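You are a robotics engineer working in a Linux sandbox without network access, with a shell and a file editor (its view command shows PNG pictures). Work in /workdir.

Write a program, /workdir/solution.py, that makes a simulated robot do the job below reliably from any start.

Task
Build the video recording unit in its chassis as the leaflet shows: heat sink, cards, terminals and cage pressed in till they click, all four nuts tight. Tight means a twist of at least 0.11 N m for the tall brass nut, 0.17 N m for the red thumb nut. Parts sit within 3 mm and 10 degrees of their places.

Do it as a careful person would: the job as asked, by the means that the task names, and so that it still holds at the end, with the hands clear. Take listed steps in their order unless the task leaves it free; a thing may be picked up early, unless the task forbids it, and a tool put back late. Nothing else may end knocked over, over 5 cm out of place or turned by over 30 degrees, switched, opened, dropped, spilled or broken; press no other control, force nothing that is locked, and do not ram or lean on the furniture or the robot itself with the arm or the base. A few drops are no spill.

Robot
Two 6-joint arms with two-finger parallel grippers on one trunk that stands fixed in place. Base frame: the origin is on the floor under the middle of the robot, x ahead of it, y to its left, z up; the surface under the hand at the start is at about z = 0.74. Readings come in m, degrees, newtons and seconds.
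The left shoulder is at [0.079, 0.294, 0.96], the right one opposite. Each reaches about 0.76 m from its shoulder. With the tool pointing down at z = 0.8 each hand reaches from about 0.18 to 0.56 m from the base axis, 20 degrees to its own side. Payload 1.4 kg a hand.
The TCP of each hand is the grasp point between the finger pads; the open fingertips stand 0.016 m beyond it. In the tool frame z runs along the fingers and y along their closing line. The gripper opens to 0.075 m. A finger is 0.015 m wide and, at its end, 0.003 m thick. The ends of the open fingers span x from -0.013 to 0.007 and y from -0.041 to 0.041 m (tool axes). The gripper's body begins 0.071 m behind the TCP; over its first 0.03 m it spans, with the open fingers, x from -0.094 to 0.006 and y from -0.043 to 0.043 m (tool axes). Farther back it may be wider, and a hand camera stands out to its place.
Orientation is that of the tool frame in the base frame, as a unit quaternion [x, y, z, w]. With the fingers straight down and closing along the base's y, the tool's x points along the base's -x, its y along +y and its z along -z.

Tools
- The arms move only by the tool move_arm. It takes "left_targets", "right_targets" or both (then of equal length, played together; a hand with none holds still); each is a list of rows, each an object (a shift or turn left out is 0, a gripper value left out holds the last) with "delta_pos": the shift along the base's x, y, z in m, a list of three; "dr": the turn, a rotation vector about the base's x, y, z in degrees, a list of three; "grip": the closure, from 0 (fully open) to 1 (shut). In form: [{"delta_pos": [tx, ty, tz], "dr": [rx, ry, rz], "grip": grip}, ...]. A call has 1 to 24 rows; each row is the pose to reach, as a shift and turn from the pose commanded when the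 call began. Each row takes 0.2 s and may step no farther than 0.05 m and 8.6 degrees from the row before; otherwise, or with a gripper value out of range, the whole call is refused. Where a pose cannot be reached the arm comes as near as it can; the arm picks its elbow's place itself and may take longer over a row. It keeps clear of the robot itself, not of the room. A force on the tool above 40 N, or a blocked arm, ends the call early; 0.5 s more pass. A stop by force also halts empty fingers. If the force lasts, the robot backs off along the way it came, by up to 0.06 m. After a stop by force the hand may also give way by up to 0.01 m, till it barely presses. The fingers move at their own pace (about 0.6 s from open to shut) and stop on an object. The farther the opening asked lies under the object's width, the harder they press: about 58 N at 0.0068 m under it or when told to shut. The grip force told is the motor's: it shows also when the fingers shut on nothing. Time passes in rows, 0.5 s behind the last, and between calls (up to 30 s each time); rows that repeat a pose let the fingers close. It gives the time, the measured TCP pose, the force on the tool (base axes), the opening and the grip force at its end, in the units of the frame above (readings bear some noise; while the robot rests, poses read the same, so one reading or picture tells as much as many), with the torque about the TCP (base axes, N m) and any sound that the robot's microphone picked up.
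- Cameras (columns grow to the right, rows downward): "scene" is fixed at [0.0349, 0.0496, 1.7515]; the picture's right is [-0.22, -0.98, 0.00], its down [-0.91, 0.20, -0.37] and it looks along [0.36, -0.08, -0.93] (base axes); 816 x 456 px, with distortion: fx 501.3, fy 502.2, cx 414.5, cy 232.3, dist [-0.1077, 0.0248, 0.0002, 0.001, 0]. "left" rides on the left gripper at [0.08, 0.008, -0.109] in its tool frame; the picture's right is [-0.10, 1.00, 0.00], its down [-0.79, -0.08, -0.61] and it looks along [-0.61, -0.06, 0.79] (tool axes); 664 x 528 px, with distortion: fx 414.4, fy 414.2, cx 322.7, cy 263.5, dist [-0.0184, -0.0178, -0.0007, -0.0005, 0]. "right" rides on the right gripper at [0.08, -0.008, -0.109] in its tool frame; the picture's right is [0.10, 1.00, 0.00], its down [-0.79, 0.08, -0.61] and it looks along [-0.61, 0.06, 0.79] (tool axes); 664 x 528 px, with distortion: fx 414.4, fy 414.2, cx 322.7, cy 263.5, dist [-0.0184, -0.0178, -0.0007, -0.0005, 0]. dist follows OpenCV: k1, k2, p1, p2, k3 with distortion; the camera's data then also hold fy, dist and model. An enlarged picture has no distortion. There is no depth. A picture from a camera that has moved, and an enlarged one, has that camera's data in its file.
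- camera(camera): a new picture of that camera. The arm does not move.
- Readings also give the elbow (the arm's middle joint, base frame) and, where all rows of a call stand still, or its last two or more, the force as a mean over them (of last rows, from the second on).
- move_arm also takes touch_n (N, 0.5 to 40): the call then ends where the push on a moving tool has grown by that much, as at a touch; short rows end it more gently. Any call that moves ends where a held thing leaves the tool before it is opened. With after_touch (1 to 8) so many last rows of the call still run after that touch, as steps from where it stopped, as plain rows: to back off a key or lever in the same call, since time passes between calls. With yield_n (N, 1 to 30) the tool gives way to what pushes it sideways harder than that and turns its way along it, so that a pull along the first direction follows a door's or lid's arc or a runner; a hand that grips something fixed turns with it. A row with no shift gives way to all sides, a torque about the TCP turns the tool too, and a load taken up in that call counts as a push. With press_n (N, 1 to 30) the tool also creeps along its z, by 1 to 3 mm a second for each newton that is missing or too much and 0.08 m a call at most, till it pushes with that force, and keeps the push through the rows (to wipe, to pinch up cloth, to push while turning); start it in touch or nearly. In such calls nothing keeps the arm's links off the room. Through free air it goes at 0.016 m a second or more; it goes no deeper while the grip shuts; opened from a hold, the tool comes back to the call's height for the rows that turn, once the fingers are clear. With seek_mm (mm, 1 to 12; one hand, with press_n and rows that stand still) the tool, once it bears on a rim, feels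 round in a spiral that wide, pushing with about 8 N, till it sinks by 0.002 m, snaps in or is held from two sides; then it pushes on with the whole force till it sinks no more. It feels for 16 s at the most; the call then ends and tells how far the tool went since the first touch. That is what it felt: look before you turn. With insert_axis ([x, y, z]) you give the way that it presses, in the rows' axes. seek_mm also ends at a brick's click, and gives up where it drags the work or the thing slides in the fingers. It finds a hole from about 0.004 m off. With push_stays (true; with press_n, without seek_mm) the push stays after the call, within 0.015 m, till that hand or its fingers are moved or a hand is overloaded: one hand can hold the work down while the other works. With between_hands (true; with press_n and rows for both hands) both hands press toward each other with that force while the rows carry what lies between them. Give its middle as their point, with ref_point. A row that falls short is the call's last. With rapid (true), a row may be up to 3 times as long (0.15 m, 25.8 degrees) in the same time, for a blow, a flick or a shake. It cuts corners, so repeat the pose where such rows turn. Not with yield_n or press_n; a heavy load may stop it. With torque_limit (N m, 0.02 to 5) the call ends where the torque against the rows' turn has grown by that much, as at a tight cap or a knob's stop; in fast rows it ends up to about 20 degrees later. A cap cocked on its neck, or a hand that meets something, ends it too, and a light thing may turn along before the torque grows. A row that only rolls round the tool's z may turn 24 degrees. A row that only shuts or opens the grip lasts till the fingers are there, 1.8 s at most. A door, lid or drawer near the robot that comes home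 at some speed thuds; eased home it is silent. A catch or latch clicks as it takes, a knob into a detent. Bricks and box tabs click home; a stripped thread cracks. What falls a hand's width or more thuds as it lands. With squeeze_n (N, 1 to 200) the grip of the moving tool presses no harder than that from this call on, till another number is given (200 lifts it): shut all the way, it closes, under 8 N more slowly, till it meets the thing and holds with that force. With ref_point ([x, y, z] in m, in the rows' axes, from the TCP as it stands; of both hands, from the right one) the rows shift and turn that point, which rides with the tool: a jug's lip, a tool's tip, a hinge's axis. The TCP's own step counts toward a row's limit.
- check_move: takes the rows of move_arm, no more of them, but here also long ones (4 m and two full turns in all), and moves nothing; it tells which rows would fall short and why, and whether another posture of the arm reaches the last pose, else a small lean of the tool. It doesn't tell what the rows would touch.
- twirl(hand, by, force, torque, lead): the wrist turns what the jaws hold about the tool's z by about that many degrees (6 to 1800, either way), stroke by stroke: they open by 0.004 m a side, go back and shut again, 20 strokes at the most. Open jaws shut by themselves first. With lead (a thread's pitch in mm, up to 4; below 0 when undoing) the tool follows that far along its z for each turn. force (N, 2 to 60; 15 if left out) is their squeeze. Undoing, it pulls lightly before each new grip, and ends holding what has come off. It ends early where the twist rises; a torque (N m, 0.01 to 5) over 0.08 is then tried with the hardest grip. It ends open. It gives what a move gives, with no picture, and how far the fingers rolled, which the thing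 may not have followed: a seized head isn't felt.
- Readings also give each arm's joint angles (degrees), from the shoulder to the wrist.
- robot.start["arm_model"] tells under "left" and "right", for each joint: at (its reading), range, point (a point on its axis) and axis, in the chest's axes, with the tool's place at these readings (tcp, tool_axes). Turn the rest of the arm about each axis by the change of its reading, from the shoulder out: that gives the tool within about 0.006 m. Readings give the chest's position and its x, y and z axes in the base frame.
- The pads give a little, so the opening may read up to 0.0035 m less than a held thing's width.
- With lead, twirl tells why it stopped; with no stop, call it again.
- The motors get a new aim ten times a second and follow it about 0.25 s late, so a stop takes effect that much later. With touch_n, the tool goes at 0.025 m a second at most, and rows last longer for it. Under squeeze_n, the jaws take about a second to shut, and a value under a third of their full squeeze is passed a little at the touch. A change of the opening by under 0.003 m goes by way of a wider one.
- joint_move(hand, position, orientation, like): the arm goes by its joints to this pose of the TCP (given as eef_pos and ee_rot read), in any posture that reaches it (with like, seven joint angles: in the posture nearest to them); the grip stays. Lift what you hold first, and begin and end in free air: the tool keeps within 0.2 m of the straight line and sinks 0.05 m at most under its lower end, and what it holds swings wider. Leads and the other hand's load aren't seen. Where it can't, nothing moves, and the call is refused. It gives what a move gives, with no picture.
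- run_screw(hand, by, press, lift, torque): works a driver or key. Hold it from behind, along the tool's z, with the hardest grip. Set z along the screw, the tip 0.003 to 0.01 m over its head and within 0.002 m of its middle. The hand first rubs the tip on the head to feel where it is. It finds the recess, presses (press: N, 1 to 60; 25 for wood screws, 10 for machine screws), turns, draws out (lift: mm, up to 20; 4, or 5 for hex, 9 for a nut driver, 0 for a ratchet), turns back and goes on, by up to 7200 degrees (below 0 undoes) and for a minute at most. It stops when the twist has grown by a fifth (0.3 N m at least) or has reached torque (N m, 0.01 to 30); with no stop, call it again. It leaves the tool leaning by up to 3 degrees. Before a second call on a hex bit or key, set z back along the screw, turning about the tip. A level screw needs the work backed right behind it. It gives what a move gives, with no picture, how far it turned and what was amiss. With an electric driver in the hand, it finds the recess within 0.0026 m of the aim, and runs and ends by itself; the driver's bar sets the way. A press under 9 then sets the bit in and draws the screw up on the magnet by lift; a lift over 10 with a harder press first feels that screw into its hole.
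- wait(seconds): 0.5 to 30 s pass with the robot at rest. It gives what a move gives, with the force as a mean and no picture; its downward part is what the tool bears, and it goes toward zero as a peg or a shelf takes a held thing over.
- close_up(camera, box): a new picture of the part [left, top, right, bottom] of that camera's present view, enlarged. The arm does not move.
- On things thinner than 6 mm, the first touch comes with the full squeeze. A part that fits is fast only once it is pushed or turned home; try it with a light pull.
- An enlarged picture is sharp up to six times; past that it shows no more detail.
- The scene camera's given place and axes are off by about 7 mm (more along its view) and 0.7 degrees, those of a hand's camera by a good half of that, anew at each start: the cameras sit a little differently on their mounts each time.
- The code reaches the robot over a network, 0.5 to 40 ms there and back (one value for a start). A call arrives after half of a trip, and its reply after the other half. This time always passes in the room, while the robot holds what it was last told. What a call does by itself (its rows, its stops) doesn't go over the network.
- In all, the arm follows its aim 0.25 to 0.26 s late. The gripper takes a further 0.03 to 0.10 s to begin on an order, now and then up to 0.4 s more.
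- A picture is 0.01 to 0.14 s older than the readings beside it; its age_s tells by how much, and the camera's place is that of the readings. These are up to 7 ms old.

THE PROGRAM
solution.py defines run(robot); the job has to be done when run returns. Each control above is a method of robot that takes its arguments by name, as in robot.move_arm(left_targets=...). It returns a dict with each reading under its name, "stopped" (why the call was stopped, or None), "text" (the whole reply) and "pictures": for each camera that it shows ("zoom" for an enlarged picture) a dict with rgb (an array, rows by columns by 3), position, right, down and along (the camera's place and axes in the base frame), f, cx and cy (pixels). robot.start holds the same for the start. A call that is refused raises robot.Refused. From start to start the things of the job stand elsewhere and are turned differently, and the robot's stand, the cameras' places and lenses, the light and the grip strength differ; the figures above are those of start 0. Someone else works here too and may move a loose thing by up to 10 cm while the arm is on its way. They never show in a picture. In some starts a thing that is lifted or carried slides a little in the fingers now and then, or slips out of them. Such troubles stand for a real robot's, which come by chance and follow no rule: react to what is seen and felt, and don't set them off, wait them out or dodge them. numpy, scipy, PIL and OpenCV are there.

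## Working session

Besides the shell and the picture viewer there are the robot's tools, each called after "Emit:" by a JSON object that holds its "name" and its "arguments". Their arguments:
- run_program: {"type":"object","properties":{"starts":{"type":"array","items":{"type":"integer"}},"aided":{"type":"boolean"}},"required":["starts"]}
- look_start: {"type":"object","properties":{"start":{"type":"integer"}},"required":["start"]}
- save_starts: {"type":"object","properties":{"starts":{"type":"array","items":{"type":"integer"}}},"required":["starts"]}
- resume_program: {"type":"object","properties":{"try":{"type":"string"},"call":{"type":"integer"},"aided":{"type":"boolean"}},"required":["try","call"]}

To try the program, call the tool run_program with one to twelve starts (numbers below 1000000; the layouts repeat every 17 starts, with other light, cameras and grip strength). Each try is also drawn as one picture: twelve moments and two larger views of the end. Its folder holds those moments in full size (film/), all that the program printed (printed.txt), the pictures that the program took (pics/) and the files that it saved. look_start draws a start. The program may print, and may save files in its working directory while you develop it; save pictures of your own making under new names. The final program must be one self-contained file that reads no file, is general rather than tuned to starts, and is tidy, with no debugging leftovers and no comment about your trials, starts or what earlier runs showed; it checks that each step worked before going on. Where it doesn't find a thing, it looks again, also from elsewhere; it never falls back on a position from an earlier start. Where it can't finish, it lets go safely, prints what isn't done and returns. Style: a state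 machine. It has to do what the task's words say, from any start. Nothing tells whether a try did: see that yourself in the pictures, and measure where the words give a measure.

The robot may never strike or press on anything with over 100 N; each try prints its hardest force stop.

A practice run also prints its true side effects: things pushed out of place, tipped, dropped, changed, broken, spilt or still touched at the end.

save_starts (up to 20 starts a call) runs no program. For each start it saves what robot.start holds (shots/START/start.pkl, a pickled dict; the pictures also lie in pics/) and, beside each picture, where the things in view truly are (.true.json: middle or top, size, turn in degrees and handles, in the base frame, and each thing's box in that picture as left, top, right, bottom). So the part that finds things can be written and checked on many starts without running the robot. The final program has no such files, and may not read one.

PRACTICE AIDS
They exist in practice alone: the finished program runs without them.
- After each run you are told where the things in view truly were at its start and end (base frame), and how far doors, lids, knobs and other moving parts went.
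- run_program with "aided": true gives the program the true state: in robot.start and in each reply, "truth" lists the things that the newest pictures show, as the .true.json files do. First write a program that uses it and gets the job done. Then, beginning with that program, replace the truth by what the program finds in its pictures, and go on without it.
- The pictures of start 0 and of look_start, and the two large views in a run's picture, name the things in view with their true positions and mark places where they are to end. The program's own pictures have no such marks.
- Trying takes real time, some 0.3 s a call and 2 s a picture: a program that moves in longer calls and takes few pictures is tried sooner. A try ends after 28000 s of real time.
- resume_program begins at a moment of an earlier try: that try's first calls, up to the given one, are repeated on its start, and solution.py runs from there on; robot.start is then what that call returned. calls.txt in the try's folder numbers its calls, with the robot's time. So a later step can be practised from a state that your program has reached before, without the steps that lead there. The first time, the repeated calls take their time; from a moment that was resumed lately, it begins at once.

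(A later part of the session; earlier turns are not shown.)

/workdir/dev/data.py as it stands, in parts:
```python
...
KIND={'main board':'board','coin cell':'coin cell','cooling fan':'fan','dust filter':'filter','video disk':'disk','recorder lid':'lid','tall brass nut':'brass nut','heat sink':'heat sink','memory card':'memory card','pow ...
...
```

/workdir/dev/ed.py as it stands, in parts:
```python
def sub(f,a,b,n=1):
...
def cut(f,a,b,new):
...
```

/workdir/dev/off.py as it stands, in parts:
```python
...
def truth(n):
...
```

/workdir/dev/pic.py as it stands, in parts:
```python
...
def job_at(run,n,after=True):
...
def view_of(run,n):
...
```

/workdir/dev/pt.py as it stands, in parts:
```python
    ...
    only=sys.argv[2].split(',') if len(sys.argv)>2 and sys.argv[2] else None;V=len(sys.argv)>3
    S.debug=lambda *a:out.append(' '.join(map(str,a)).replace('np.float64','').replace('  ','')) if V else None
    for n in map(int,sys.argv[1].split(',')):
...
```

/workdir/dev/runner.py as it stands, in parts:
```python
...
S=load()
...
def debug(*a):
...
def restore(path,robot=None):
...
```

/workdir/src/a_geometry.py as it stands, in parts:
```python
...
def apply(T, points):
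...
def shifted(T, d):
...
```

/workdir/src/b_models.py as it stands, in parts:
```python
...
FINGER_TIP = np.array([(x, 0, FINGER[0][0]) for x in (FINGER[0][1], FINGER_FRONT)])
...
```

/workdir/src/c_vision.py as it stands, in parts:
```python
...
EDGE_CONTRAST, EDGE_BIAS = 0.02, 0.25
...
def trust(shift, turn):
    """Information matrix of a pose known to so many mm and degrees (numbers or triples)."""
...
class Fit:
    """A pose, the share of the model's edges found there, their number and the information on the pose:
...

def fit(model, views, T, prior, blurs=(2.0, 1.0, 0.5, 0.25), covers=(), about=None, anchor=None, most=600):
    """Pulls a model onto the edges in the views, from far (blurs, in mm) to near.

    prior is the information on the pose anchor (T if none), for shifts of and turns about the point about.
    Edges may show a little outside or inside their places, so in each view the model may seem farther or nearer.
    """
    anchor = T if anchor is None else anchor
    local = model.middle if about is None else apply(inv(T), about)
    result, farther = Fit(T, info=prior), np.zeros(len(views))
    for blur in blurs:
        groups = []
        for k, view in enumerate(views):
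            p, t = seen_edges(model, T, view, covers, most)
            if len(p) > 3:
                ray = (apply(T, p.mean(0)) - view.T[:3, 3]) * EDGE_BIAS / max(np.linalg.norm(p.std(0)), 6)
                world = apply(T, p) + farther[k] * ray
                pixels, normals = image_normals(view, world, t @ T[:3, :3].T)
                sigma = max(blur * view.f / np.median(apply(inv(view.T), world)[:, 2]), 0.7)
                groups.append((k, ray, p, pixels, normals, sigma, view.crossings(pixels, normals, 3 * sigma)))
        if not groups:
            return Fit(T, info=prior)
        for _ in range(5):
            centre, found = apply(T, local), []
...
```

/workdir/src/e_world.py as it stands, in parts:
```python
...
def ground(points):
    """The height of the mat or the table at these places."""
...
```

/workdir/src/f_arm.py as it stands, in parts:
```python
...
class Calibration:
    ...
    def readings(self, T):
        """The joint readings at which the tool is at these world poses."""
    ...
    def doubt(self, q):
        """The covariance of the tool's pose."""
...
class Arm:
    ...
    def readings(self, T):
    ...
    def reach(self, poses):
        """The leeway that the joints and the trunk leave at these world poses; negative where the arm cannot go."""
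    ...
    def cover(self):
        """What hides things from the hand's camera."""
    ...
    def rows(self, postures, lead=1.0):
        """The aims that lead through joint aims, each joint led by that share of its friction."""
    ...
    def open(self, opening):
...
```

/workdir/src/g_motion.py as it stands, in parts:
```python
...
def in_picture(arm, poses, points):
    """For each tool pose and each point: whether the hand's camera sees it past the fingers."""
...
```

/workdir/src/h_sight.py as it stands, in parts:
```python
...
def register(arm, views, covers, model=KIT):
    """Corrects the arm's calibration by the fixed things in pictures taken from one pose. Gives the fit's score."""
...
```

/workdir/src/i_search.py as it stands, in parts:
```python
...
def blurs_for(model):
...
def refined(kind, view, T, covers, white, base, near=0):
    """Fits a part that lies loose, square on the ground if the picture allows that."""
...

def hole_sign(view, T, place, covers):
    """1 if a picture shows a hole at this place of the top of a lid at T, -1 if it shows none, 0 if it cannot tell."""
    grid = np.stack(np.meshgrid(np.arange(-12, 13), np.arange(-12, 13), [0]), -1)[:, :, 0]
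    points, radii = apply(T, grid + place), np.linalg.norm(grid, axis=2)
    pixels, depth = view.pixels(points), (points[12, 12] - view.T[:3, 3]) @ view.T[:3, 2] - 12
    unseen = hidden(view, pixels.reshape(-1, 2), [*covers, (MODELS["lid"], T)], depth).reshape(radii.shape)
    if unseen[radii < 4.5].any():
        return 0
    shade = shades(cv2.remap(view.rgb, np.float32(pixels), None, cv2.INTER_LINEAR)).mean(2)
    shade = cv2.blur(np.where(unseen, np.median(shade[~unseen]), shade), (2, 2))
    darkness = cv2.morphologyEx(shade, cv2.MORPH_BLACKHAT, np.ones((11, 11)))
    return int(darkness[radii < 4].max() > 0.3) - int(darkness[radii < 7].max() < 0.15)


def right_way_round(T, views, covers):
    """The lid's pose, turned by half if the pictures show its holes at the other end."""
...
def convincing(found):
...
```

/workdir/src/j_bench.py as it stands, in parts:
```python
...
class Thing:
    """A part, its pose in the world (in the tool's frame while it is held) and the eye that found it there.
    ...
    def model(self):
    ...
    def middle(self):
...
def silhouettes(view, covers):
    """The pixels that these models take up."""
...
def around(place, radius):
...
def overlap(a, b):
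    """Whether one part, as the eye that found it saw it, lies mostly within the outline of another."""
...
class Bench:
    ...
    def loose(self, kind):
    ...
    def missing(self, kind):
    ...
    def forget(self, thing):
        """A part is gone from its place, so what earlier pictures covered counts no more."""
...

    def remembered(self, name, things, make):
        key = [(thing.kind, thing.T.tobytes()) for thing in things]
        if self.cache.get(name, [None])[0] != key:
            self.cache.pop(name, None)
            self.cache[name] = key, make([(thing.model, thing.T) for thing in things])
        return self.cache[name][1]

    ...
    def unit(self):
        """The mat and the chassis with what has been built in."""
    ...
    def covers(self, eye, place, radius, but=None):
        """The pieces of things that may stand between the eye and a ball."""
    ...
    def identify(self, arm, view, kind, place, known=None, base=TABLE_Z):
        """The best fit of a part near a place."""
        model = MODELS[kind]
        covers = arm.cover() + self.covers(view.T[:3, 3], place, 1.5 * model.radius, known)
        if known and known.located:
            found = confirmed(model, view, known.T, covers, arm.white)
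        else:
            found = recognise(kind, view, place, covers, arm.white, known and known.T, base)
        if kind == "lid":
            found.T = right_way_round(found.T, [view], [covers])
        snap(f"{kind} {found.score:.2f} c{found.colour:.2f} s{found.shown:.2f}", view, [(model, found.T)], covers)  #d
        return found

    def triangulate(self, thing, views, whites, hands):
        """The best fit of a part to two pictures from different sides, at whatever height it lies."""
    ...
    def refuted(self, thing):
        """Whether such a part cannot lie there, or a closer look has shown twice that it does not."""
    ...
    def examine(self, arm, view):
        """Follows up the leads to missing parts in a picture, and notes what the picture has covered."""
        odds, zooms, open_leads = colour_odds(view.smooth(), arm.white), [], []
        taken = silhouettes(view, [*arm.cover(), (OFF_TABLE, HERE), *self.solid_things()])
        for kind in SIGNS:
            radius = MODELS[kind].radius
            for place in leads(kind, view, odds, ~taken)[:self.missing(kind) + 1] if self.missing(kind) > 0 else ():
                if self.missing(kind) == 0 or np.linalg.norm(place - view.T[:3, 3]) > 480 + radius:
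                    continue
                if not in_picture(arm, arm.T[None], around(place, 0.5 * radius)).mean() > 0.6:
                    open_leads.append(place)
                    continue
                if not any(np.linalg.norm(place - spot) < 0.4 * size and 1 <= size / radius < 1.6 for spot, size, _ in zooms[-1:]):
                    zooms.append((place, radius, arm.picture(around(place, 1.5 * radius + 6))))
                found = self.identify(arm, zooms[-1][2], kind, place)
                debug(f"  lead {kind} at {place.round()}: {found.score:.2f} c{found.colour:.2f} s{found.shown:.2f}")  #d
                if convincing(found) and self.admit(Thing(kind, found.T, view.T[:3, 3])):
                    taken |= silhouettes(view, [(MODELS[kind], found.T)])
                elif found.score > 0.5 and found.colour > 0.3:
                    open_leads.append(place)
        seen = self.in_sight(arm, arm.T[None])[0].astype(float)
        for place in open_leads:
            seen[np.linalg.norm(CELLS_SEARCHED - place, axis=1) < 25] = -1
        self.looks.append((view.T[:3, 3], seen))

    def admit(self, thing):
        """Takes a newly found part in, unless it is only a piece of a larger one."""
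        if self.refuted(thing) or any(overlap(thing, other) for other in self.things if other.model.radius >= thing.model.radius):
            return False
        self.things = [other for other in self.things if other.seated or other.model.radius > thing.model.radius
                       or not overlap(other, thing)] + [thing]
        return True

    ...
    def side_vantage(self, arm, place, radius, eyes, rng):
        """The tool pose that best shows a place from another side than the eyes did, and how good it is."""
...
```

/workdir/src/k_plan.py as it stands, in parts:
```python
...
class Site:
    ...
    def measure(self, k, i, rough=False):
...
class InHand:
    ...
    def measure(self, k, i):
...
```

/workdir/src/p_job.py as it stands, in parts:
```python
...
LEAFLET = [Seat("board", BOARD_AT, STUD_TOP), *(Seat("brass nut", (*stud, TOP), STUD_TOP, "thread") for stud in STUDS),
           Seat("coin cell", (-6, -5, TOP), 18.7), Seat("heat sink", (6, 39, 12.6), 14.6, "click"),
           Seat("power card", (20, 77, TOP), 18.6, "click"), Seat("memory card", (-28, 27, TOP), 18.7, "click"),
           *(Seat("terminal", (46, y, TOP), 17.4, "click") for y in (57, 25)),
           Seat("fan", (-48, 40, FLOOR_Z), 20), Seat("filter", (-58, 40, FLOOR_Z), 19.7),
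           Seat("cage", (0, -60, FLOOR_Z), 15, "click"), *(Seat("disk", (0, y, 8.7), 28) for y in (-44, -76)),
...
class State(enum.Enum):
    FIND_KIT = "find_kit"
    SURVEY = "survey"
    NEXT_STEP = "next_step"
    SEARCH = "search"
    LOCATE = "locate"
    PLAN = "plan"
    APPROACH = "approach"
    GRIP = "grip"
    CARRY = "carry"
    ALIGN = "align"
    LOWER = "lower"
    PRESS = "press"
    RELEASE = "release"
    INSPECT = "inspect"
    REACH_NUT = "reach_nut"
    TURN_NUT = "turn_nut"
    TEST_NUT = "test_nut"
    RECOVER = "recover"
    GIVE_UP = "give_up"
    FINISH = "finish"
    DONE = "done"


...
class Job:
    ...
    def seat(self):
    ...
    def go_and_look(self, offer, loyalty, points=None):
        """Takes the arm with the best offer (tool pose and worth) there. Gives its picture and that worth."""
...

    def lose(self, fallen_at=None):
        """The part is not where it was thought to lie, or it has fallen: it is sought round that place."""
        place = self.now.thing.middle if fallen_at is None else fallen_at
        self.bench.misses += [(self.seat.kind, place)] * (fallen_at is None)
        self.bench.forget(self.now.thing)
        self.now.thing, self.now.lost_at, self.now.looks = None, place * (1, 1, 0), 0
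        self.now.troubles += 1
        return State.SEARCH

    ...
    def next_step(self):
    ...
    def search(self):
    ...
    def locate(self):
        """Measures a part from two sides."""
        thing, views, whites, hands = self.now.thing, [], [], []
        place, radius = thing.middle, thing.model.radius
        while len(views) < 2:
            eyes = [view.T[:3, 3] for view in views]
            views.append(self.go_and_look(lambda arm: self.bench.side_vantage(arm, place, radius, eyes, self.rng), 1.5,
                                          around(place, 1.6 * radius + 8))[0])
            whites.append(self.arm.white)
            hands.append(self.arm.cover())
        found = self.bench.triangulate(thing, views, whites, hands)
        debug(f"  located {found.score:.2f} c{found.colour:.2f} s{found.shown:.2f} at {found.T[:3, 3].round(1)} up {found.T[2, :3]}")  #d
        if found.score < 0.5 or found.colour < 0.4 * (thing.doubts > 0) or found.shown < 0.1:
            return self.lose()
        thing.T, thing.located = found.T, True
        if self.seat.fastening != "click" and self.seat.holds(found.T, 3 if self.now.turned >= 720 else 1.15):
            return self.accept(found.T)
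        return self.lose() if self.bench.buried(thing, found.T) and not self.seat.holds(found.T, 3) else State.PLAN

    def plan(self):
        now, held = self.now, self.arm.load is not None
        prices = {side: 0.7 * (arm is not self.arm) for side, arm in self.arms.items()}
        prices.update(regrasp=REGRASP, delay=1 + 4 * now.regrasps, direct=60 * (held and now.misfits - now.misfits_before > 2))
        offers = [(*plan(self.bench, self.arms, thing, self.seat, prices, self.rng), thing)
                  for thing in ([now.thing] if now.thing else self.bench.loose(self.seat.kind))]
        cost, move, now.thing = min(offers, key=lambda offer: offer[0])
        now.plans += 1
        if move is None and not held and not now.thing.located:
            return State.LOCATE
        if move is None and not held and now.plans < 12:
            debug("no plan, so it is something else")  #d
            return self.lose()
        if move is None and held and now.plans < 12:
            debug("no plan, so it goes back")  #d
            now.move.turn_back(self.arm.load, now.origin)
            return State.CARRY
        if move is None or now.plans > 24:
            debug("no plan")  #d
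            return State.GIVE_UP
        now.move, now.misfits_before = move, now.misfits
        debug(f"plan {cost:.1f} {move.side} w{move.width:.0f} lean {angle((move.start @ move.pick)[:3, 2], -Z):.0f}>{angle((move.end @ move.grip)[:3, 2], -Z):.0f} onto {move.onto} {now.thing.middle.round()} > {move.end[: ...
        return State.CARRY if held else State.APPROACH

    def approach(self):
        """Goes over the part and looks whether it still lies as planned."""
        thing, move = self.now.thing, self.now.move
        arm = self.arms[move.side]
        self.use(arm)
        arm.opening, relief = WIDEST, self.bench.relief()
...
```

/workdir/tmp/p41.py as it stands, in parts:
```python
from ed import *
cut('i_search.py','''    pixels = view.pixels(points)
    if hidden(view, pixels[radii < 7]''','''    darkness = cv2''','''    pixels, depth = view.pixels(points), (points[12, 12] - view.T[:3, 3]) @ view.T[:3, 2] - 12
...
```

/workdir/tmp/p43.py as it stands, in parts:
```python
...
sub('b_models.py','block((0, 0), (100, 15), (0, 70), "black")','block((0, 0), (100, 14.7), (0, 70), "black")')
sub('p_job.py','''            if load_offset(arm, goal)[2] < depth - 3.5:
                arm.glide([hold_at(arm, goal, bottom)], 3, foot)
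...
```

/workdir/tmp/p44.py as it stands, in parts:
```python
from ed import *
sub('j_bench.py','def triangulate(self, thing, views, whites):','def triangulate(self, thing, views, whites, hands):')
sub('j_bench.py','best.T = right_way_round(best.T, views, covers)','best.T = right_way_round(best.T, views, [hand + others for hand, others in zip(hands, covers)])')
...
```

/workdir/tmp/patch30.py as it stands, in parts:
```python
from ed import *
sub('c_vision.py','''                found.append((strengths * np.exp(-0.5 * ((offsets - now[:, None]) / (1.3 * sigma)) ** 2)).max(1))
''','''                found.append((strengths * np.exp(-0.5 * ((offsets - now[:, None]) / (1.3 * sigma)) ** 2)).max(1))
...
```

```bash
cd /workdir; sed -n 120,166p src/b_models.py; cat > tmp/n1.py <<'E'
import sys; sys.path.insert(0,'/workdir/dev')
from raw import *
from builtins import print
job=restore('runs/030_start87/states/0351_plan.pkl');b=job.bench;nut=b.loose('brass nut')[0]
S.debug=lambda *a:print('   ',*a)
c,m=plan(b,job.arms,nut,LEAFLET[2],dict(left=0,right=.7,regrasp=6,direct=0,delay=1),np.random.default_rng(0))
print(c,m.side,'handle in tool',apply(inv(m.pick),np.array([(0,0,13.5),(0,0,21.5)])).round(1))
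T=m.start@m.pick;a=job.arms['left'];print('q',a.readings(T).round(1),'reach',a.reach(T[None]),'tips z',apply(T,FINGER_TIP)[:,2].round(1))
print(np.sqrt(np.diag(a.calibration.doubt(a.readings(T)))).round(1))
E
python tmp/n1.py | sed 's/np.float64//g'; cat src/d_kinematics.py | head -60
```

```text
    "power card": Model([block((0, 0), (42, 2), (0, 32), "red"), block((0, 0), (16, 10), (10.8, 28.8), "yellow")]
                        + [block((x, 0), (6, 4.7), (10.8, 28.8), "black") for x in (-15, 15)], step=0.7),
    "memory card": Model([block((0, 0), (2, 54), (0, 28), "blue")]
                         + [block((0, 12.7 * (k - 1.5)), (4.4, 10), (10, 25), "black") for k in range(4)], step=1.0),
    "terminal": terminal_model(),
    "fan": Model([block((0, 0), (9.5, 39.7), (0.15, 39.85), "black")],
                 [ring(at(x, 0, 20), r, 0) for x in (-4.85, 4.85) for r in (7.8, 18.5)], 1.0,
                 paints=[barrel(at(-6, 0, 20), 7.8, 12, "white", 0)]),
    "filter": Model([block((0, 0), (3, 40), (0, 56), "blue")], [patch(x, span(0, 34.5), (3, 42)) for x in (-1.5, 1.5)], 1.0,
                    paints=[block((0, 0), (4, 34.5), (3, 42), "steel")]),
    "cage": cage_model(),
    "disk": Model([block((0, 0), (100, 14.7), (0, 70), "black")], paints=[block((0, 0), (94, 16), (3, 67), "label")]),
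    "lid": lid_model(),
    "red nut": Model([barrel(at(0, 0, 0), 5.8, 5, "red"), barrel(at(0, 0, 5), 11.8, 9, "red")],
                     [ring(at(0, 0, z), 2.85) for z in (0, 14)], 0.6)}

# The finger's sections from its tip back: z, the x of its slanted edge and its thickness.
FINGER = ((16, -5.2, 2.8), (0.5, -18.7, 5.4), (-11, -31.5, 7.4), (-34, -60, 17), (-47, -94, 23.5), (-68, -94, 23.5))
FINGER_FRONT, WIDEST = 6.0, 75.0
FINGER_TIP = np.array([(x, 0, FINGER[0][0]) for x in (FINGER[0][1], FINGER_FRONT)])


def finger_solids(width):
    return [Solid([(x, sign * (width / 2 + y), z) for z, back, thick in pair for x in (FINGER_FRONT, back) for y in (0, thick)],
                  "hand") for sign in (-1, 1) for pair in zip(FINGER, FINGER[1:])]


def body_solids(side):
    eye = 8 * SIDES[side]
    cube = at(86, eye, -116) + np.array(list(itertools.product((-11.5, 11.5), repeat=3))) @ spin(37.6 * Y)
    return [box((-94, 6), (-43, 43), (-86, -56), "hand"), box((-94, -70), (-20, 20), (-112, -86), "hand"),
            barrel(at(-44, 0, -205), 30, 120, "hand"), box((-15, 80), span(eye, 11), (-122, -110), "hand"),
            Solid(cube, "hand")]


@functools.lru_cache(64)
def hand_cover(width):
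    """What the hand hides from its own camera."""
    return Model(finger_solids(width) + [box((-94, 6), (-43 - width / 4, 43 + width / 4), (-86, -54), "hand")], halo=1.0)


def finger_outlines(width):
    """The lines that bound both fingers in the picture of their own camera."""
    lines = ([(-5.13, 0, 16), (-18.66, 0, 0.5), (-38.18, 1.96, -17), (-60.14, 0.16, -34)],
             [(6, 2.81, 15.36), (6, 7.41, -11.11), (6, 16.43, -33)], [(6, 2, 16), (6, 0, 16), (-5.13, 0, 16)])
    marks = [(np.array(line) + width / 2 * Y) * (1, sign, 1) for line in lines for sign in (-1, 1)]
    return Model([box((-1, 1), (-1, 1), (40, 41), "hand", False)], marks, 0.8)
      direct 12.5; pick [(7.4), inf] seat [(2.4), (1.6)]
12.506675989982135 left handle in tool [[ 3.1  0.  13.4]
 [-3.1  0.   8.4]]
q [-14.8  76.4  28.6  19.7  -6.9  -1.1] reach [6.31] tips z [ 8.3 -0.4]
[1.  1.1 1.1 0.2 0.2 0.2]

# -------------------------------------------------------------------------------------------------- kinematics

SHOULDER, SHOULDER_OUT, UPPER, FORE, WRIST = np.array([60.0, 300.0, 960.0]), 20.0, 264.0, 252.24, 74.0
FLANGE = np.array([-44.0, 0.0, -166.3])
JOINT_LOW = np.array([-115.0, -80.0, 11.0, -69.0, -82.0, -112.0])
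JOINT_HIGH = np.array([115.0, 110.0, 145.0, 97.0, 82.0, 112.0])
STRAIGHTEST, STRETCHED = JOINT_LOW[2], 18.5
DOWN = np.diag([-1.0, 1.0, -1.0])
TRUNK_ZONE = (162.0, 852.0)


def chain(side, q):
    """The tool's pose and each joint's point and axis (base frame) for joint angles: waist, shoulder, elbow,
    wrist pitch, wrist yaw and roll."""
    q = np.radians(q)
    out, across = np.array([np.cos(q[0]), np.sin(q[0]), 0]), np.array([-np.sin(q[0]), np.cos(q[0]), 0])
    lean = np.cumsum(q[1:4])[:, None]
    links = np.sin(lean) * out + np.cos(lean) * Z
    base = SHOULDER * (1, SIDES[side], 1)
    points = np.cumsum([base, SHOULDER_OUT * out, *(links * [[UPPER], [FORE], [WRIST]]), 0 * Z], axis=0)
    hinge = np.cos(lean[2]) * out - np.sin(lean[2]) * Z
    z, sideways = np.cos(q[4]) * links[2] + np.sin(q[4]) * across, np.cos(q[4]) * across - np.sin(q[4]) * links[2]
    R = np.array([np.cos(q[5]) * hinge + np.sin(q[5]) * sideways, np.cos(q[5]) * sideways - np.sin(q[5]) * hinge, z]).T
    return pose(points[4] - R @ FLANGE, R), points, np.array([Z, across, across, across, -hinge, z])


def forward(side, q):
    """The rotations and places (base frame) of the tool for a stack of joint angles."""
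    lean = np.cumsum(q[:, 1:4], 1)
    R = Rotation.from_euler("ZY", np.c_[q[:, 0], lean[:, 2]], degrees=True)
    R = (R * Rotation.from_euler("XZ", q[:, 4:] * (-1, 1), degrees=True)).as_matrix()
    out, up = (f(np.radians(lean)) @ (UPPER, FORE, WRIST) for f in (np.sin, np.cos))
    wrist = np.c_[(out + SHOULDER_OUT)[:, None] * np.c_[np.cos(np.radians(q[:, 0])), np.sin(np.radians(q[:, 0]))], up]
    return R, SHOULDER * (1, SIDES[side], 1) + wrist - R @ FLANGE


def trunk_room(side, q):
    """For a stack of postures: how far the hand stays from the zone that the robot keeps free round its trunk."""
    R, p = map(np.float32, forward(side, q))
    points, corners = hand_outline(side)
    room = (R[:, 0] @ corners.T).min(1) + p[:, 0] - TRUNK_ZONE[0]
    near = room < 20
    x, z = (R[near, k] @ points.T + p[near, k, None] for k in (0, 2))
    room[near] = np.maximum(x - TRUNK_ZONE[0], z - TRUNK_ZONE[1]).min(1)
    return room


@functools.cache
def hand_outline(side):
    """Points along the ridges of the hand, and those of them that span its hull."""
    ridges = [ridge for solid in finger_solids(WIDEST) + body_solids(side) for ridge in solid.ridges()]
    points = np.vstack([*ridges, along(ridges, 15)[0]])
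    points = np.float32(points[np.unique(np.floor(points / 14), axis=0, return_index=True)[1]])
    return points, points[ConvexHull(points).vertices]


def joints(side, T):
    """Joint angles for tool poses (base frame; one or a stack). Out of reach, the elbow's angle is 0."""
    x, z = T[..., :3, 0], T[..., :3, 2]
```

```bash
cd /workdir; python dev/fs.py 032_start121 401,402,417,420 2 664 a
```

```text
(no output)
```

View /workdir/tmp/a.png

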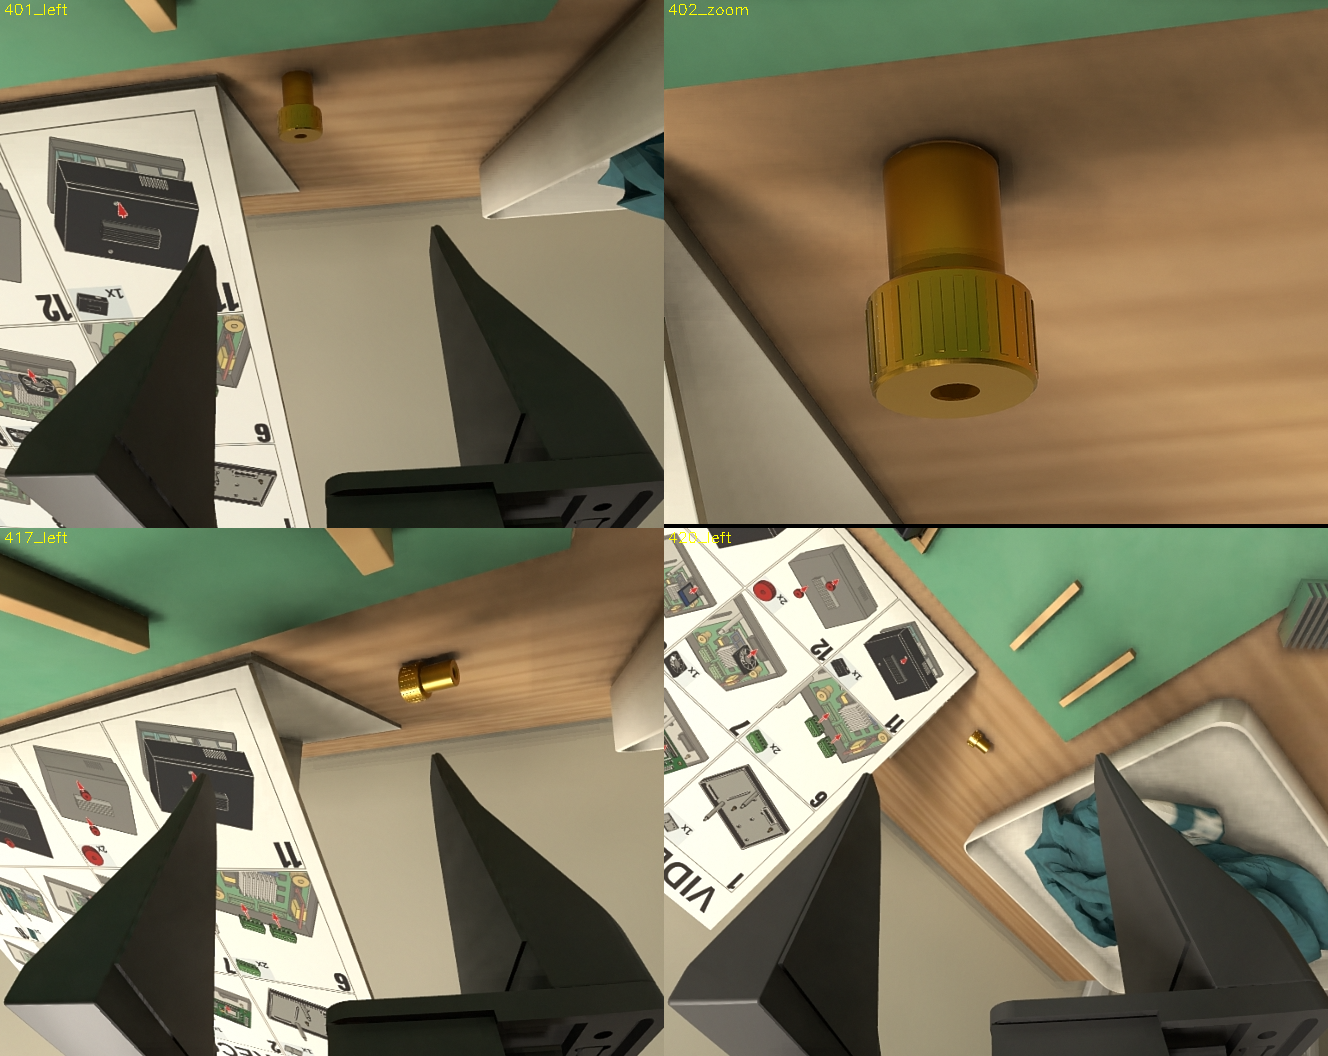

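```bash
cd /workdir; cat > tmp/n2.py <<'E'
import sys,re; sys.path.insert(0,'/workdir/dev')
from pic import *
globals().update({k:v for k,v in S.__dict__.items() if not k.startswith('_') and k not in('run','print','debug')})
from builtins import print
kinds=sys.argv[1].split(',');rows=[]
for f in sorted(glob.glob('runs/029_*/debug.txt')+glob.glob('runs/030_*/debug.txt')):
    run=f.split('/')[1];kind=None;L=open(f).read().split('\n');cnt={}
    if not os.path.exists(f'runs/{run}/pics/000_scene.png'): continue
    for i,l in enumerate(L):
        if ' == ' in l: kind=l.split('== ')[1].split(' [')[0].strip();first=True
        if ' seen 0.' in l and kind in kinds and first:
            first=False;n=int(l.split()[0]);reg=re.search(r'register ([\d.]+) n(\d+)',L[i-1])
            try: v,a,j=view_of(run,n);v0,_,_=view_of(run,n-1)
            except Exception as e: print(run,n,'x',e);continue
            j0=job_at(run,n,False);pl=[m for m in (re.search(r'onto .*?\[(.*?)\]',x) for x in L[:i]) if m][-1];p=np.array(pl[1].split(),float)
            th=min(j0.bench.loose(kind),key=lambda t:np.linalg.norm(t.middle-p));a.width=75.;a.load=None
            register(a,[v0,v],[(t.model,t.T) for t in j0.bench.things if not t.seated],j0.bench.unit())
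            M=MODELS[kind];cov=a.cover()+j0.bench.covers(v.T[:3,3],th.middle,1.5*M.radius,th)
            g=refined(kind,v,th.T,cov,a.white,TABLE_Z);way=apply(g.T,M.middle)-v.T[:3,3];d=np.linalg.norm(way);way/=d
            S.EDGE_BIAS=1e-3;h=fit(M,[v],g.T,trust(10,.4),blurs_for(M)[2:],cov);h=fit(M,[v],h.T,trust(10,.4),blurs_for(M)[3:],cov);S.EDGE_BIAS=.25
            e=(apply(h.T,M.middle)-apply(g.T,M.middle))@way;rows.append((e,-way[2],d))
            print(run,n,kind,a.side,'elev %.0f d %.0f score %.2f %.2f reg n%s size-depth %+.1f'%(np.degrees(np.arcsin(-way[2])),d,g.score,h.score,reg and reg[2],e),th.middle.round(),flush=True)
R=np.array(rows);s=R[:,1]>.6;print(s.sum(),R[s,0].mean(),R[s,0].std(),np.median(R[s,0]))
E
python tmp/n2.py "brass nut"
```

```text
029_start68 85 brass nut left elev 33 d 166 score 0.83 0.83 reg n234 size-depth -16.0 [104. 205.   1.]
029_start68 318 brass nut left elev 48 d 172 score 0.77 0.78 reg n274 size-depth -1.1 [-191.  -25.   11.]
029_start69 146 brass nut left elev 29 d 148 score 0.86 0.86 reg n531 size-depth -2.0 [-92.   7.  11.]
029_start69 389 brass nut left elev 34 d 159 score 0.84 0.85 reg n412 size-depth +0.5 [ 59. 144.  11.]
029_start70 111 brass nut right elev 32 d 160 score 0.93 0.92 reg n411 size-depth +1.6 [-132.   26.   11.]
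029_start70 349 brass nut left elev 21 d 157 score 0.82 0.82 reg n137 size-depth +4.7 [129. 219.   1.]
029_start71 75 brass nut left elev 71 d 172 score 0.82 0.82 reg n147 size-depth -2.7 [-220.  113.   11.]
029_start71 220 brass nut left elev 61 d 162 score 0.80 0.80 reg n260 size-depth -0.4 [-217.  332.    1.]
029_start72 96 brass nut right elev 85 d 195 score 0.86 0.86 reg n190 size-depth -1.4 [-252.    0.   11.]
029_start72 306 brass nut right elev 70 d 174 score 0.81 0.82 reg n140 size-depth -2.0 [-194. -121.   11.]
029_start73 99 brass nut right elev 84 d 180 score 0.89 0.89 reg n481 size-depth -0.4 [-248.  143.   11.]
029_start73 336 brass nut left elev 44 d 158 score 0.72 0.72 reg n224 size-depth +0.4 [-81. 303.   1.]
029_start74 86 brass nut left elev 35 d 167 score 0.86 0.86 reg n363 size-depth +0.7 [-134.   56.   11.]
029_start74 243 brass nut left elev 62 d 189 score 0.77 0.77 reg n409 size-depth -1.7 [-211.   87.   11.]
029_start75 92 brass nut left elev 34 d 155 score 0.78 0.79 reg n350 size-depth +1.2 [-196.  305.    2.]
029_start75 313 brass nut left elev 43 d 162 score 0.84 0.84 reg n441 size-depth +0.6 [-82. 236.  11.]
029_start77 92 brass nut left elev 37 d 162 score 0.87 0.87 reg n310 size-depth +0.5 [-215.  250.   12.]
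029_start77 275 brass nut left elev 46 d 161 score 0.85 0.84 reg n211 size-depth +0.2 [-191.  194.   11.]
029_start78 85 brass nut left elev 85 d 178 score 0.89 0.88 reg n356 size-depth -0.8 [-244.  230.   11.]
029_start78 236 brass nut left elev 55 d 171 score 0.84 0.85 reg n313 size-depth +0.4 [-170.  317.    1.]
029_start79 87 brass nut left elev 81 d 166 score 0.87 0.87 reg n332 size-depth +0.2 [-100.  327.    1.]
029_start81 101 brass nut left elev 69 d 167 score 0.83 0.83 reg n296 size-depth -0.9 [-60. 216.  11.]
029_start81 247 brass nut left elev 62 d 163 score 0.79 0.79 reg n110 size-depth -1.8 [-92. 348.   1.]
030_start100 130 brass nut right elev 85 d 176 score 0.89 0.89 reg n320 size-depth -0.6 [-119.  201.   11.]
030_start100 347 brass nut right elev 47 d 165 score 0.86 0.86 reg n402 size-depth -0.4 [-67. 117.  11.]
030_start101 81 brass nut right elev 86 d 176 score 0.88 0.88 reg n299 size-depth -1.5 [-215.   67.   11.]
030_start101 307 brass nut left elev 42 d 160 score 0.86 0.86 reg n264 size-depth +0.7 [-134.  174.   11.]
030_start85 99 brass nut left elev 35 d 153 score 0.83 0.84 reg n222 size-depth +1.8 [ 95. 208.  11.]
030_start85 271 brass nut left elev 50 d 165 score 0.82 0.83 reg n244 size-depth -1.0 [-191.  -25.   11.]
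030_start86 79 brass nut left elev 30 d 150 score 0.86 0.86 reg n517 size-depth -2.5 [-92.   7.  11.]
030_start86 298 brass nut left elev 33 d 150 score 0.83 0.83 reg n409 size-depth +0.4 [ 59. 144.  11.]
030_start87 110 brass nut right elev 33 d 157 score 0.85 0.85 reg n420 size-depth +1.0 [-131.   28.   11.]
030_start87 357 brass nut left elev 22 d 154 score 0.83 0.84 reg n143 size-depth +6.6 [128. 220.   1.]
030_start88 79 brass nut left elev 70 d 171 score 0.01 0.01 reg n130 size-depth +1.5 [-220.  113.   11.]
030_start88 287 brass nut left elev 64 d 189 score 0.79 0.80 reg n176 size-depth -0.4 [-236.   53.   11.]
030_start91 76 brass nut left elev 38 d 156 score 0.85 0.86 reg n361 size-depth -0.3 [-133.   55.   11.]
030_start91 237 brass nut left elev 65 d 177 score 0.77 0.77 reg n96 size-depth -2.1 [-211.   86.   11.]
030_start93 96 brass nut right elev 32 d 166 score 0.84 0.85 reg n628 size-depth +0.2 [-186.  155.   11.]
030_start93 306 brass nut left elev 78 d 176 score 0.90 0.91 reg n307 size-depth +0.9 [-113.  195.   11.]
030_start96 90 brass nut left elev 80 d 178 score 0.86 0.85 reg n357 size-depth -2.0 [-100.  327.    1.]
030_start96 236 brass nut left elev 34 d 172 score 0.82 0.83 reg n181 size-depth +1.7 [ -83. -137.   11.]
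030_start97 125 brass nut left elev 35 d 159 score 0.87 0.88 reg n331 size-depth +1.0 [-252.   55.   11.]
030_start97 280 brass nut left elev 56 d 172 score 0.82 0.83 reg n255 size-depth -0.4 [-119.  190.   11.]
030_start98 118 brass nut left elev 71 d 171 score 0.01 0.01 reg n242 size-depth +0.4 [-92. 348.   1.]
030_start98 281 brass nut left elev 61 d 170 score 0.79 0.79 reg n192 size-depth -1.1 [-163.  387.   -2.]
030_start99 97 brass nut right elev 86 d 206 score 0.91 0.90 reg n276 size-depth -1.6 [-240.   21.   11.]
030_start99 320 brass nut left elev 44 d 167 score 0.88 0.89 reg n195 size-depth +0.4 [-64. 272.  11.]
31 -0.6076543553008427 1.0126042087957028 -0.43338288242393713
```

```bash
cd /workdir; (python tmp/n2.py "red nut,terminal,coin cell" > tmp/o1.txt &  python tmp/n2.py "heat sink,power card,fan,memory card,filter" > tmp/o2.txt; wait); cat > tmp/s.py <<'E'
import re,numpy as np,collections,sys
D=collections.defaultdict(list)
for f in sys.argv[1:]:
  for l in open(f):
    m=re.match(r'(\S+) (\d+) (.*) (left|right) elev (\d+) d (\d+) score (\S+) (\S+) reg n(\S+) size-depth (\S+) (.*)',l)
    if m and float(m[7])>.55: D[m[3]].append((float(m[10]),int(m[5]),float(m[7]),l.strip()))
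for k,v in D.items():
    e=np.array([x[0] for x in v]);el=np.array([x[1] for x in v]);med=np.median(e)
    print(k,len(e),'median %.1f mad-sd %.1f'%(med,1.48*np.median(np.abs(e-med))),'steep %.1f flat %.1f'%(np.median(e[el>55]),np.median(e[el<=55])))
    for x in v:
        if abs(x[0]-med)>2.7: print('     ',x[3])
E
python tmp/s.py tmp/o1.txt tmp/o2.txt
```

```text
coin cell 24 median 2.7 mad-sd 2.4 steep 2.5 flat 3.5
      029_start70 735 coin cell right elev 63 d 178 score 0.86 0.86 reg n207 size-depth +9.4 [-170.   78.   10.]
      029_start71 373 coin cell left elev 62 d 171 score 0.90 0.87 reg n158 size-depth +6.3 [-170.   78.   10.]
      029_start75 426 coin cell left elev 65 d 168 score 0.88 0.86 reg n236 size-depth -1.0 [-170.   78.   10.]
      029_start81 348 coin cell left elev 63 d 167 score 0.89 0.86 reg n181 size-depth -0.8 [-170.   78.   10.]
      030_start101 416 coin cell right elev 63 d 172 score 0.91 0.90 reg n235 size-depth +7.9 [-170.   78.   10.]
      030_start86 417 coin cell left elev 65 d 167 score 0.89 0.87 reg n234 size-depth -0.4 [-170.   78.   10.]
      030_start87 562 coin cell right elev 62 d 177 score 0.89 0.89 reg n215 size-depth -2.8 [-170.   78.   10.]
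      030_start93 473 coin cell right elev 62 d 170 score 0.90 0.87 reg n229 size-depth +9.6 [-170.   78.   10.]
terminal 48 median -0.9 mad-sd 0.7 steep -0.5 flat -1.0
      030_start99 628 terminal left elev 26 d 160 score 0.60 0.62 reg n500 size-depth +2.8 [-217.  289.    9.]
red nut 45 median 0.0 mad-sd 1.0 steep -0.7 flat 0.3
heat sink 9 median -1.1 mad-sd 0.3 steep -0.3 flat -1.1
power card 11 median 0.4 mad-sd 0.9 steep -0.1 flat 0.9
memory card 10 median 0.7 mad-sd 1.1 steep 3.6 flat 0.6
      029_start69 654 memory card left elev 86 d 178 score 0.60 0.58 reg n425 size-depth +6.7 [-75. 168.  14.]
fan 11 median 1.0 mad-sd 0.7 steep 1.3 flat 1.0
filter 11 median 1.3 mad-sd 1.9 steep -0.6 flat 1.3
      029_start71 626 filter left elev 63 d 185 score 0.66 0.66 reg n635 size-depth -17.8 [-195.   18.   28.]
      029_start77 679 filter left elev 49 d 187 score 0.63 0.57 reg n589 size-depth +5.9 [-195.   18.   28.]
Traceback (most recent call last):
  File "/workdir/tmp/n2.py", line 16, in <module>
    th=min(j0.bench.loose(kind),key=lambda t:np.linalg.norm(t.middle-p));a.width=75.;a.load=None
ValueError: min() iterable argument is empty
```

```bash
cd /workdir; cat dev/data.py | head -30; cat > tmp/s2.py <<'E'
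import sys; sys.path.insert(0,'/workdir/dev')
from off import *
from builtins import print
R=[]
for d in sorted(glob.glob('runs/02[3-9]_*')+glob.glob('runs/03[0-3]_*')):
    F=sorted(glob.glob(d+'/states/*next_step.pkl'))
    if not F: continue
    try: job=restore(F[0])
    except Exception as e: continue
    n=int(d.split('start')[1]);T,K=truth(n)
    for t in job.bench.things:
        if t.eye is None or t.seated: continue
        c=[np.linalg.norm(np.array(x['centre'])*1000-K-t.middle) for x in T if KIND.get(x['name'])==t.kind]
        e=t.eye-t.middle;pts=apply(t.T,t.model.skin);fl=(pts[:,2]-ground(pts)).min()
        R.append((d[5:],t.kind,min(c,default=-1),unit(e)[2],np.linalg.norm(e),fl,t.middle.round(),len(c)))
print(len(R))
for lo,hi in((0,.4),(.4,.5),(.5,.6),(.6,.7),(.7,1.1)):
    s=[r for r in R if lo<=r[3]<hi and r[1]!='red nut'];e=np.array([r[2] for r in s]);print(lo,hi,len(s),'>8:',(e>8).sum(),'>20:',(e>20).sum(),'median %.1f'%np.median(e))
for r in R:
    if (r[2]>12 and (r[1]!='red nut') ) or (abs(r[5])>5 and r[1]!='board'): print(r[0],r[1],'err %.0f elev %.2f d %.0f float %.1f'%r[2:6],r[6],r[7])
E
python tmp/s2.py
```

```text
from dbg import *
import os
def views(S,run):
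    L=pickle.load(open(f'{run}/log.pkl','rb'));out=[]
    for l in L:
        if 'pic' not in l: continue
        v=S.View(dict(rgb=np.array(Image.open(f"{run}/{l['pic']}")),f=l['f'],cx=l['centre'][0],cy=l['centre'][1],position=[0,0,0],right=[1,0,0],down=[0,1,0],along=[0,0,1]),l['T'])
        out.append((l,v))
    return out
KIND={'main board':'board','coin cell':'coin cell','cooling fan':'fan','dust filter':'filter','video disk':'disk','recorder lid':'lid','tall brass nut':'brass nut','heat sink':'heat sink','memory card':'memory card','power card':'power card','alarm terminal':'terminal','disk cage':'cage','red thumb nut':'red nut'}
RUNS=[r for r in sorted(glob.glob('/workdir/runs/01[01]_start*')) if os.path.exists(r+'/log.pkl')]
def verdict(S,kind,T,t,K):
    m=S.MODELS[kind];c=np.array(t['centre'])*1000-K
    d=S.apply(T,m.middle)-c;tilt=S.angle(T[:3,2],S.Z)
    dt=abs(tilt-t['tilt'])
    if kind=='fan': dt=min(abs(S.angle(T[:3,:3]@a,S.Z)-t['tilt']) for a in (S.Y,-S.Y,S.Z,-S.Z))
    if kind=='coin cell': dt=0
    dy=0
    if kind not in S.ROUND and t['tilt']<30 and tilt<30:
        dy=np.degrees(np.arctan2(T[1,0],T[0,0]))-90-t['yaw'];p=180 if kind in S.SYMMETRIES else 360
        dy=abs((dy+p/2)%p-p/2)
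    return np.linalg.norm(d),dt,dy
def vw(S,r,l): return S.View(dict(rgb=np.array(Image.open(f"{r}/{l['pic']}")),f=l['f'],cx=l['centre'][0],cy=l['centre'][1],position=[0,0,0],right=[1,0,0],down=[0,1,0],along=[0,0,1]),l['T'])
757
0 0.4 4 >8: 1 >20: 1 median 2.3
0.4 0.5 25 >8: 0 >20: 0 median 2.8
0.5 0.6 58 >8: 16 >20: 0 median 1.3
0.6 0.7 58 >8: 3 >20: 0 median 0.8
0.7 1.1 485 >8: 23 >20: 6 median 0.9
025_start3 board err 14 elev 0.51 d 517 float -0.1 [ 39. 240.   8.] 1
025_start3 power card err 4 elev 1.00 d 317 float 5.1 [-149.  307.    4.] 1
026_start14 terminal err 211 elev 0.80 d 286 float -2.1 [ 71. 218.  12.] 2
026_start2 heat sink err 6 elev 0.99 d 376 float -7.5 [-103.  304.    3.] 1
026_start6 board err 15 elev 0.50 d 517 float -0.3 [ 40. 241.   8.] 1
027_start16 terminal err 13 elev 0.56 d 466 float 0.0 [-265.  -61.    3.] 2
027_start16 fan err 282 elev 0.81 d 447 float 1.1 [ 148. -291.   15.] 1
027_start22 terminal err 167 elev 0.76 d 433 float 0.1 [ 24. 284.   9.] 2
027_start23 board err 15 elev 0.50 d 514 float -0.1 [ 39. 240.   8.] 1
027_start24 board err 15 elev 0.52 d 520 float -0.2 [ 39. 241.   8.] 1
027_start3 board err 15 elev 0.51 d 517 float -0.1 [ 39. 240.   8.] 1
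027_start30 power card err 5 elev 0.97 d 329 float 5.5 [-270.   18.    3.] 1
028_start20 board err 15 elev 0.51 d 515 float -0.2 [ 39. 241.   8.] 1
028_start35 board err 14 elev 0.51 d 517 float -0.1 [ 39. 240.   8.] 1
028_start41 board err 15 elev 0.52 d 519 float -0.2 [ 40. 241.   8.] 1
028_start58 board err 15 elev 0.52 d 519 float -0.2 [ 40. 241.   8.] 1
028_start58 brass nut err 18 elev 0.54 d 494 float -0.1 [-197.  292.   11.] 2
029_start68 brass nut err 14 elev 0.69 d 456 float 0.0 [104. 205.   1.] 2
029_start71 board err 15 elev 0.51 d 515 float -0.1 [ 39. 240.   8.] 1
029_start74 board err 15 elev 0.50 d 515 float -0.1 [ 39. 240.   8.] 1
029_start78 board err 14 elev 0.56 d 490 float -0.2 [ 42. 237.   8.] 1
029_start81 heat sink err 142 elev 0.95 d 297 float 1.5 [-196.  196.   23.] 1
030_start101 terminal err 13 elev 0.56 d 466 float -0.8 [-265.  -62.    2.] 2
030_start101 fan err 15 elev 0.65 d 356 float -2.7 [-129. -289.   26.] 1
030_start85 fan err 530 elev 0.99 d 330 float -0.1 [-168.  401.   10.] 1
033_start116 lid err 79 elev 0.35 d 498 float 16.1 [   6. -149.   64.] 1
033_start116 heat sink err 191 elev 0.88 d 249 float -0.2 [ 21. 236.  22.] 1
```

```bash
cd /workdir; cat > tmp/e1.py <<'E'
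from ed import *
sub('c_vision.py','''def fit(model, views, T, prior, blurs=(2.0, 1.0, 0.5, 0.25), covers=(), about=None, anchor=None, most=600):''',
'''def fit(model, views, T, prior, blurs=(2.0, 1.0, 0.5, 0.25), covers=(), about=None, anchor=None, most=600, bias=EDGE_BIAS):''')
sub('c_vision.py','''Edges may show a little outside or inside their places, so in each view the model may seem farther or nearer.''',
'''Edges may show some bias outside or inside their places, so in each view the model may seem farther or nearer.''')
sub('c_vision.py','''view.T[:3, 3]) * EDGE_BIAS / max''','''view.T[:3, 3]) * bias / max''')
sub('i_search.py','''def hole_sign(''','''def ranged(model, view, T, covers):
    """In a flat view the ground tells little of a part's distance. Gives the pose moved along the line of sight
    by as much as the part's size in the picture clearly asks for."""
    middle, sized = apply(T, model.middle), Fit(T)
    for near in (2, 3):
        sized = fit(model, [view], sized.T, trust(10, 0.4), blurs_for(model)[near:], covers, bias=0)
    way = apply(sized.T, model.middle) - middle
    clear = sized.score > 0.7 and unit(view.T[:3, 3] - middle)[2] < 0.8
    return shifted(T, clear * way * (1 - 1.5 / max(np.linalg.norm(way), 1.5)))


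def hole_sign(''')
sub('j_bench.py','''        if kind == "lid":
            found.T = right_way_round(found.T, [view], [covers])
''','''        if kind == "lid":
            found.T = right_way_round(found.T, [view], [covers])
        if known and "nut" in kind:
            debug("  ranged", (ranged(model, view, found.T, covers) - found.T)[:3, 3].round(1))  #d
            found.T = ranged(model, view, found.T, covers)
''')
sub('j_bench.py','''                if self.missing(kind) == 0 or np.linalg.norm(place - view.T[:3, 3]) > 480 + radius:
                    continue
                if not in_picture(arm, arm.T[None], around(place, 0.5 * radius)).mean() > 0.6:
''','''                way = view.T[:3, 3] - place
                if self.missing(kind) == 0 or np.linalg.norm(way) > 480 + radius:
                    continue
                if unit(way)[2] < 0.45 or in_picture(arm, arm.T[None], around(place, 0.5 * radius)).mean() < 0.6:
''')
sub('j_bench.py','''                if convincing(found) and self.admit(Thing(kind, found.T, view.T[:3, 3])):
                    taken |= silhouettes(view, [(MODELS[kind], found.T)])
                elif found.score > 0.5 and found.colour > 0.3:
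                    open_leads.append(place)
''','''                admitted = convincing(found) and self.admit(Thing(kind, found.T, view.T[:3, 3]))
                if admitted or radius > 50 and found.score > 0.6 and found.colour > 0.4:
                    taken |= silhouettes(view, [(MODELS[kind], found.T)])
                if not admitted and found.score > 0.5 and found.colour > 0.3:
                    open_leads.append(place)
''')
sub('j_bench.py','''        """Takes a newly found part in, unless it is only a piece of a larger one."""
        if self.refuted(thing) or any(overlap(thing, other) for other in self.things if other.model.radius >= thing.model.radius):
            return False
''','''        """Takes a newly found part in, unless it floats or is only a piece of a larger one."""
        larger = [other for other in self.things if other.model.radius >= thing.model.radius]
        if apply(thing.T, thing.model.corners)[:, 2].min() > 12 or self.refuted(thing) or any(overlap(thing, other) for other in larger):
            return False
''')
sub('j_bench.py','''    def remembered(self''','''    def doubtful_neighbour(self, thing, place):
        """The other thing that is nearest to a part or a place, if it is near and known from one picture only."""
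        def distance(other):
            return np.linalg.norm((np.array([thing.middle, place]) - other.middle)[:, :2], axis=1).min() - other.model.radius

        others = [other for other in self.things if other is not thing and other.eye is not None and not other.seated]
        return min((other for other in others if distance(other) < 75), key=distance, default=None)

    def remembered(self''')
sub('p_job.py','''    PLAN = "plan"
''','''    PLAN = "plan"
    RECHECK = "recheck"
''')
sub('p_job.py','''    def lose(self''','''    def measure(self, thing):
        """Fits a part to pictures from two sides."""
        place, radius, views, whites, hands = thing.middle, thing.model.radius, [], [], []
        while len(views) < 2:
            eyes = [view.T[:3, 3] for view in views]
            views.append(self.go_and_look(lambda arm: self.bench.side_vantage(arm, place, radius, eyes, self.rng), 1.5,
                                          around(place, 1.6 * radius + 8))[0])
            whites.append(self.arm.white)
            hands.append(self.arm.cover())
        found = self.bench.triangulate(thing, views, whites, hands)
        debug(f"  located {thing.kind} {found.score:.2f} c{found.colour:.2f} s{found.shown:.2f} at {found.T[:3, 3].round(1)} up {found.T[2, :3]}")  #d
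        return found

    def lose(self''')
cut('p_job.py','''        """Measures a part from two sides."""''','''        if found.score < 0.5 or found.colour < 0.4 *''','''        """Finds out whether the part is where it was thought to be, and how exactly it lies."""
        thing = self.now.thing
        found = self.measure(thing)
''')
sub('p_job.py','''        if move is None and not held and now.plans < 12:
            debug("no plan, so it is something else")  #d
            return self.lose()
''','''        if move is None and not held and now.plans < 12:
            debug("no plan, so something is not what it seems")  #d
            return State.RECHECK if self.bench.doubtful_neighbour(now.thing, self.seat.place) else self.lose()
''')
sub('p_job.py','''    def approach(self):''','''    def recheck(self):
        """Measures a thing that may be in the way, for it may lie elsewhere or be no part at all."""
        other = self.bench.doubtful_neighbour(self.now.thing, self.seat.place)
        found = self.measure(other)
        other.T, other.eye = found.T, None
        if found.score < 0.5 or found.colour < 0:
            self.bench.forget(other)
        return State.PLAN

    def approach(self):''')
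E
cat dev/ed.py; PYTHONPATH=dev python tmp/e1.py; python build.py dev; grep -n -A14 "def locate" src/p_job.py
cat > tmp/c4.py <<'E'
import sys; sys.path.insert(0,'/workdir/dev')
from raw import *
from builtins import print
import resource
S.debug=lambda *a:print('   ',*a)
job=restore('runs/030_start99/states/0726_next_step.pkl');b=job.bench;lid=b.loose('lid')[0];cage=b.loose('cage')[0]
lid.T[:3,3]=(7,-147,23);t0=time.time()
c,m=plan(b,job.arms,cage,LEAFLET[11],dict(left=0,right=.7,regrasp=6,direct=0,delay=1),np.random.default_rng(0))
print(c,m and (m.side,m.onto),'%.0fs'%(time.time()-t0),resource.getrusage(0).ru_maxrss//1000,'MB',flush=True)
print(b.doubtful_neighbour(cage,LEAFLET[11].place).kind)
E
python tmp/c4.py | sed 's/np.float64//g'
```

```text
def sub(f,a,b,n=1):
    s=open('/workdir/src/'+f).read();assert s.count(a)>=1,(f,a);open('/workdir/src/'+f,'w').write(s.replace(a,b) if n==0 else s.replace(a,b,n))
def cut(f,a,b,new):
    s=open('/workdir/src/'+f).read();i=s.index(a);j=s.index(b,i) if b else len(s);open('/workdir/src/'+f,'w').write(s[:i]+new+s[j:])
211:    def locate(self):
212-        """Finds out whether the part is where it was thought to be, and how exactly it lies."""
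213-        thing = self.now.thing
214-        found = self.measure(thing)
215-        if found.score < 0.5 or found.colour < 0.4 * (thing.doubts > 0) or found.shown < 0.1:
216-            return self.lose()
217-        thing.T, thing.located = found.T, True
218-        if self.seat.fastening != "click" and self.seat.holds(found.T, 3 if self.now.turned >= 720 else 1.15):
219-            return self.accept(found.T)
220-        return self.lose() if self.bench.buried(thing, found.T) and not self.seat.holds(found.T, 3) else State.PLAN
221-
222-    def plan(self):
223-        now, held = self.now, self.arm.load is not None
224-        prices = {side: 0.7 * (arm is not self.arm) for side, arm in self.arms.items()}
225-        prices.update(regrasp=REGRASP, delay=1 + 4 * now.regrasps, direct=60 * (held and now.misfits - now.misfits_before > 2))
      direct inf; pick [(1.0), (1.4)] seat [inf, inf]
      direct inf; pick [(3.8), (4.3)] seat [inf, inf]
inf None 15s 220 MB
lid
```

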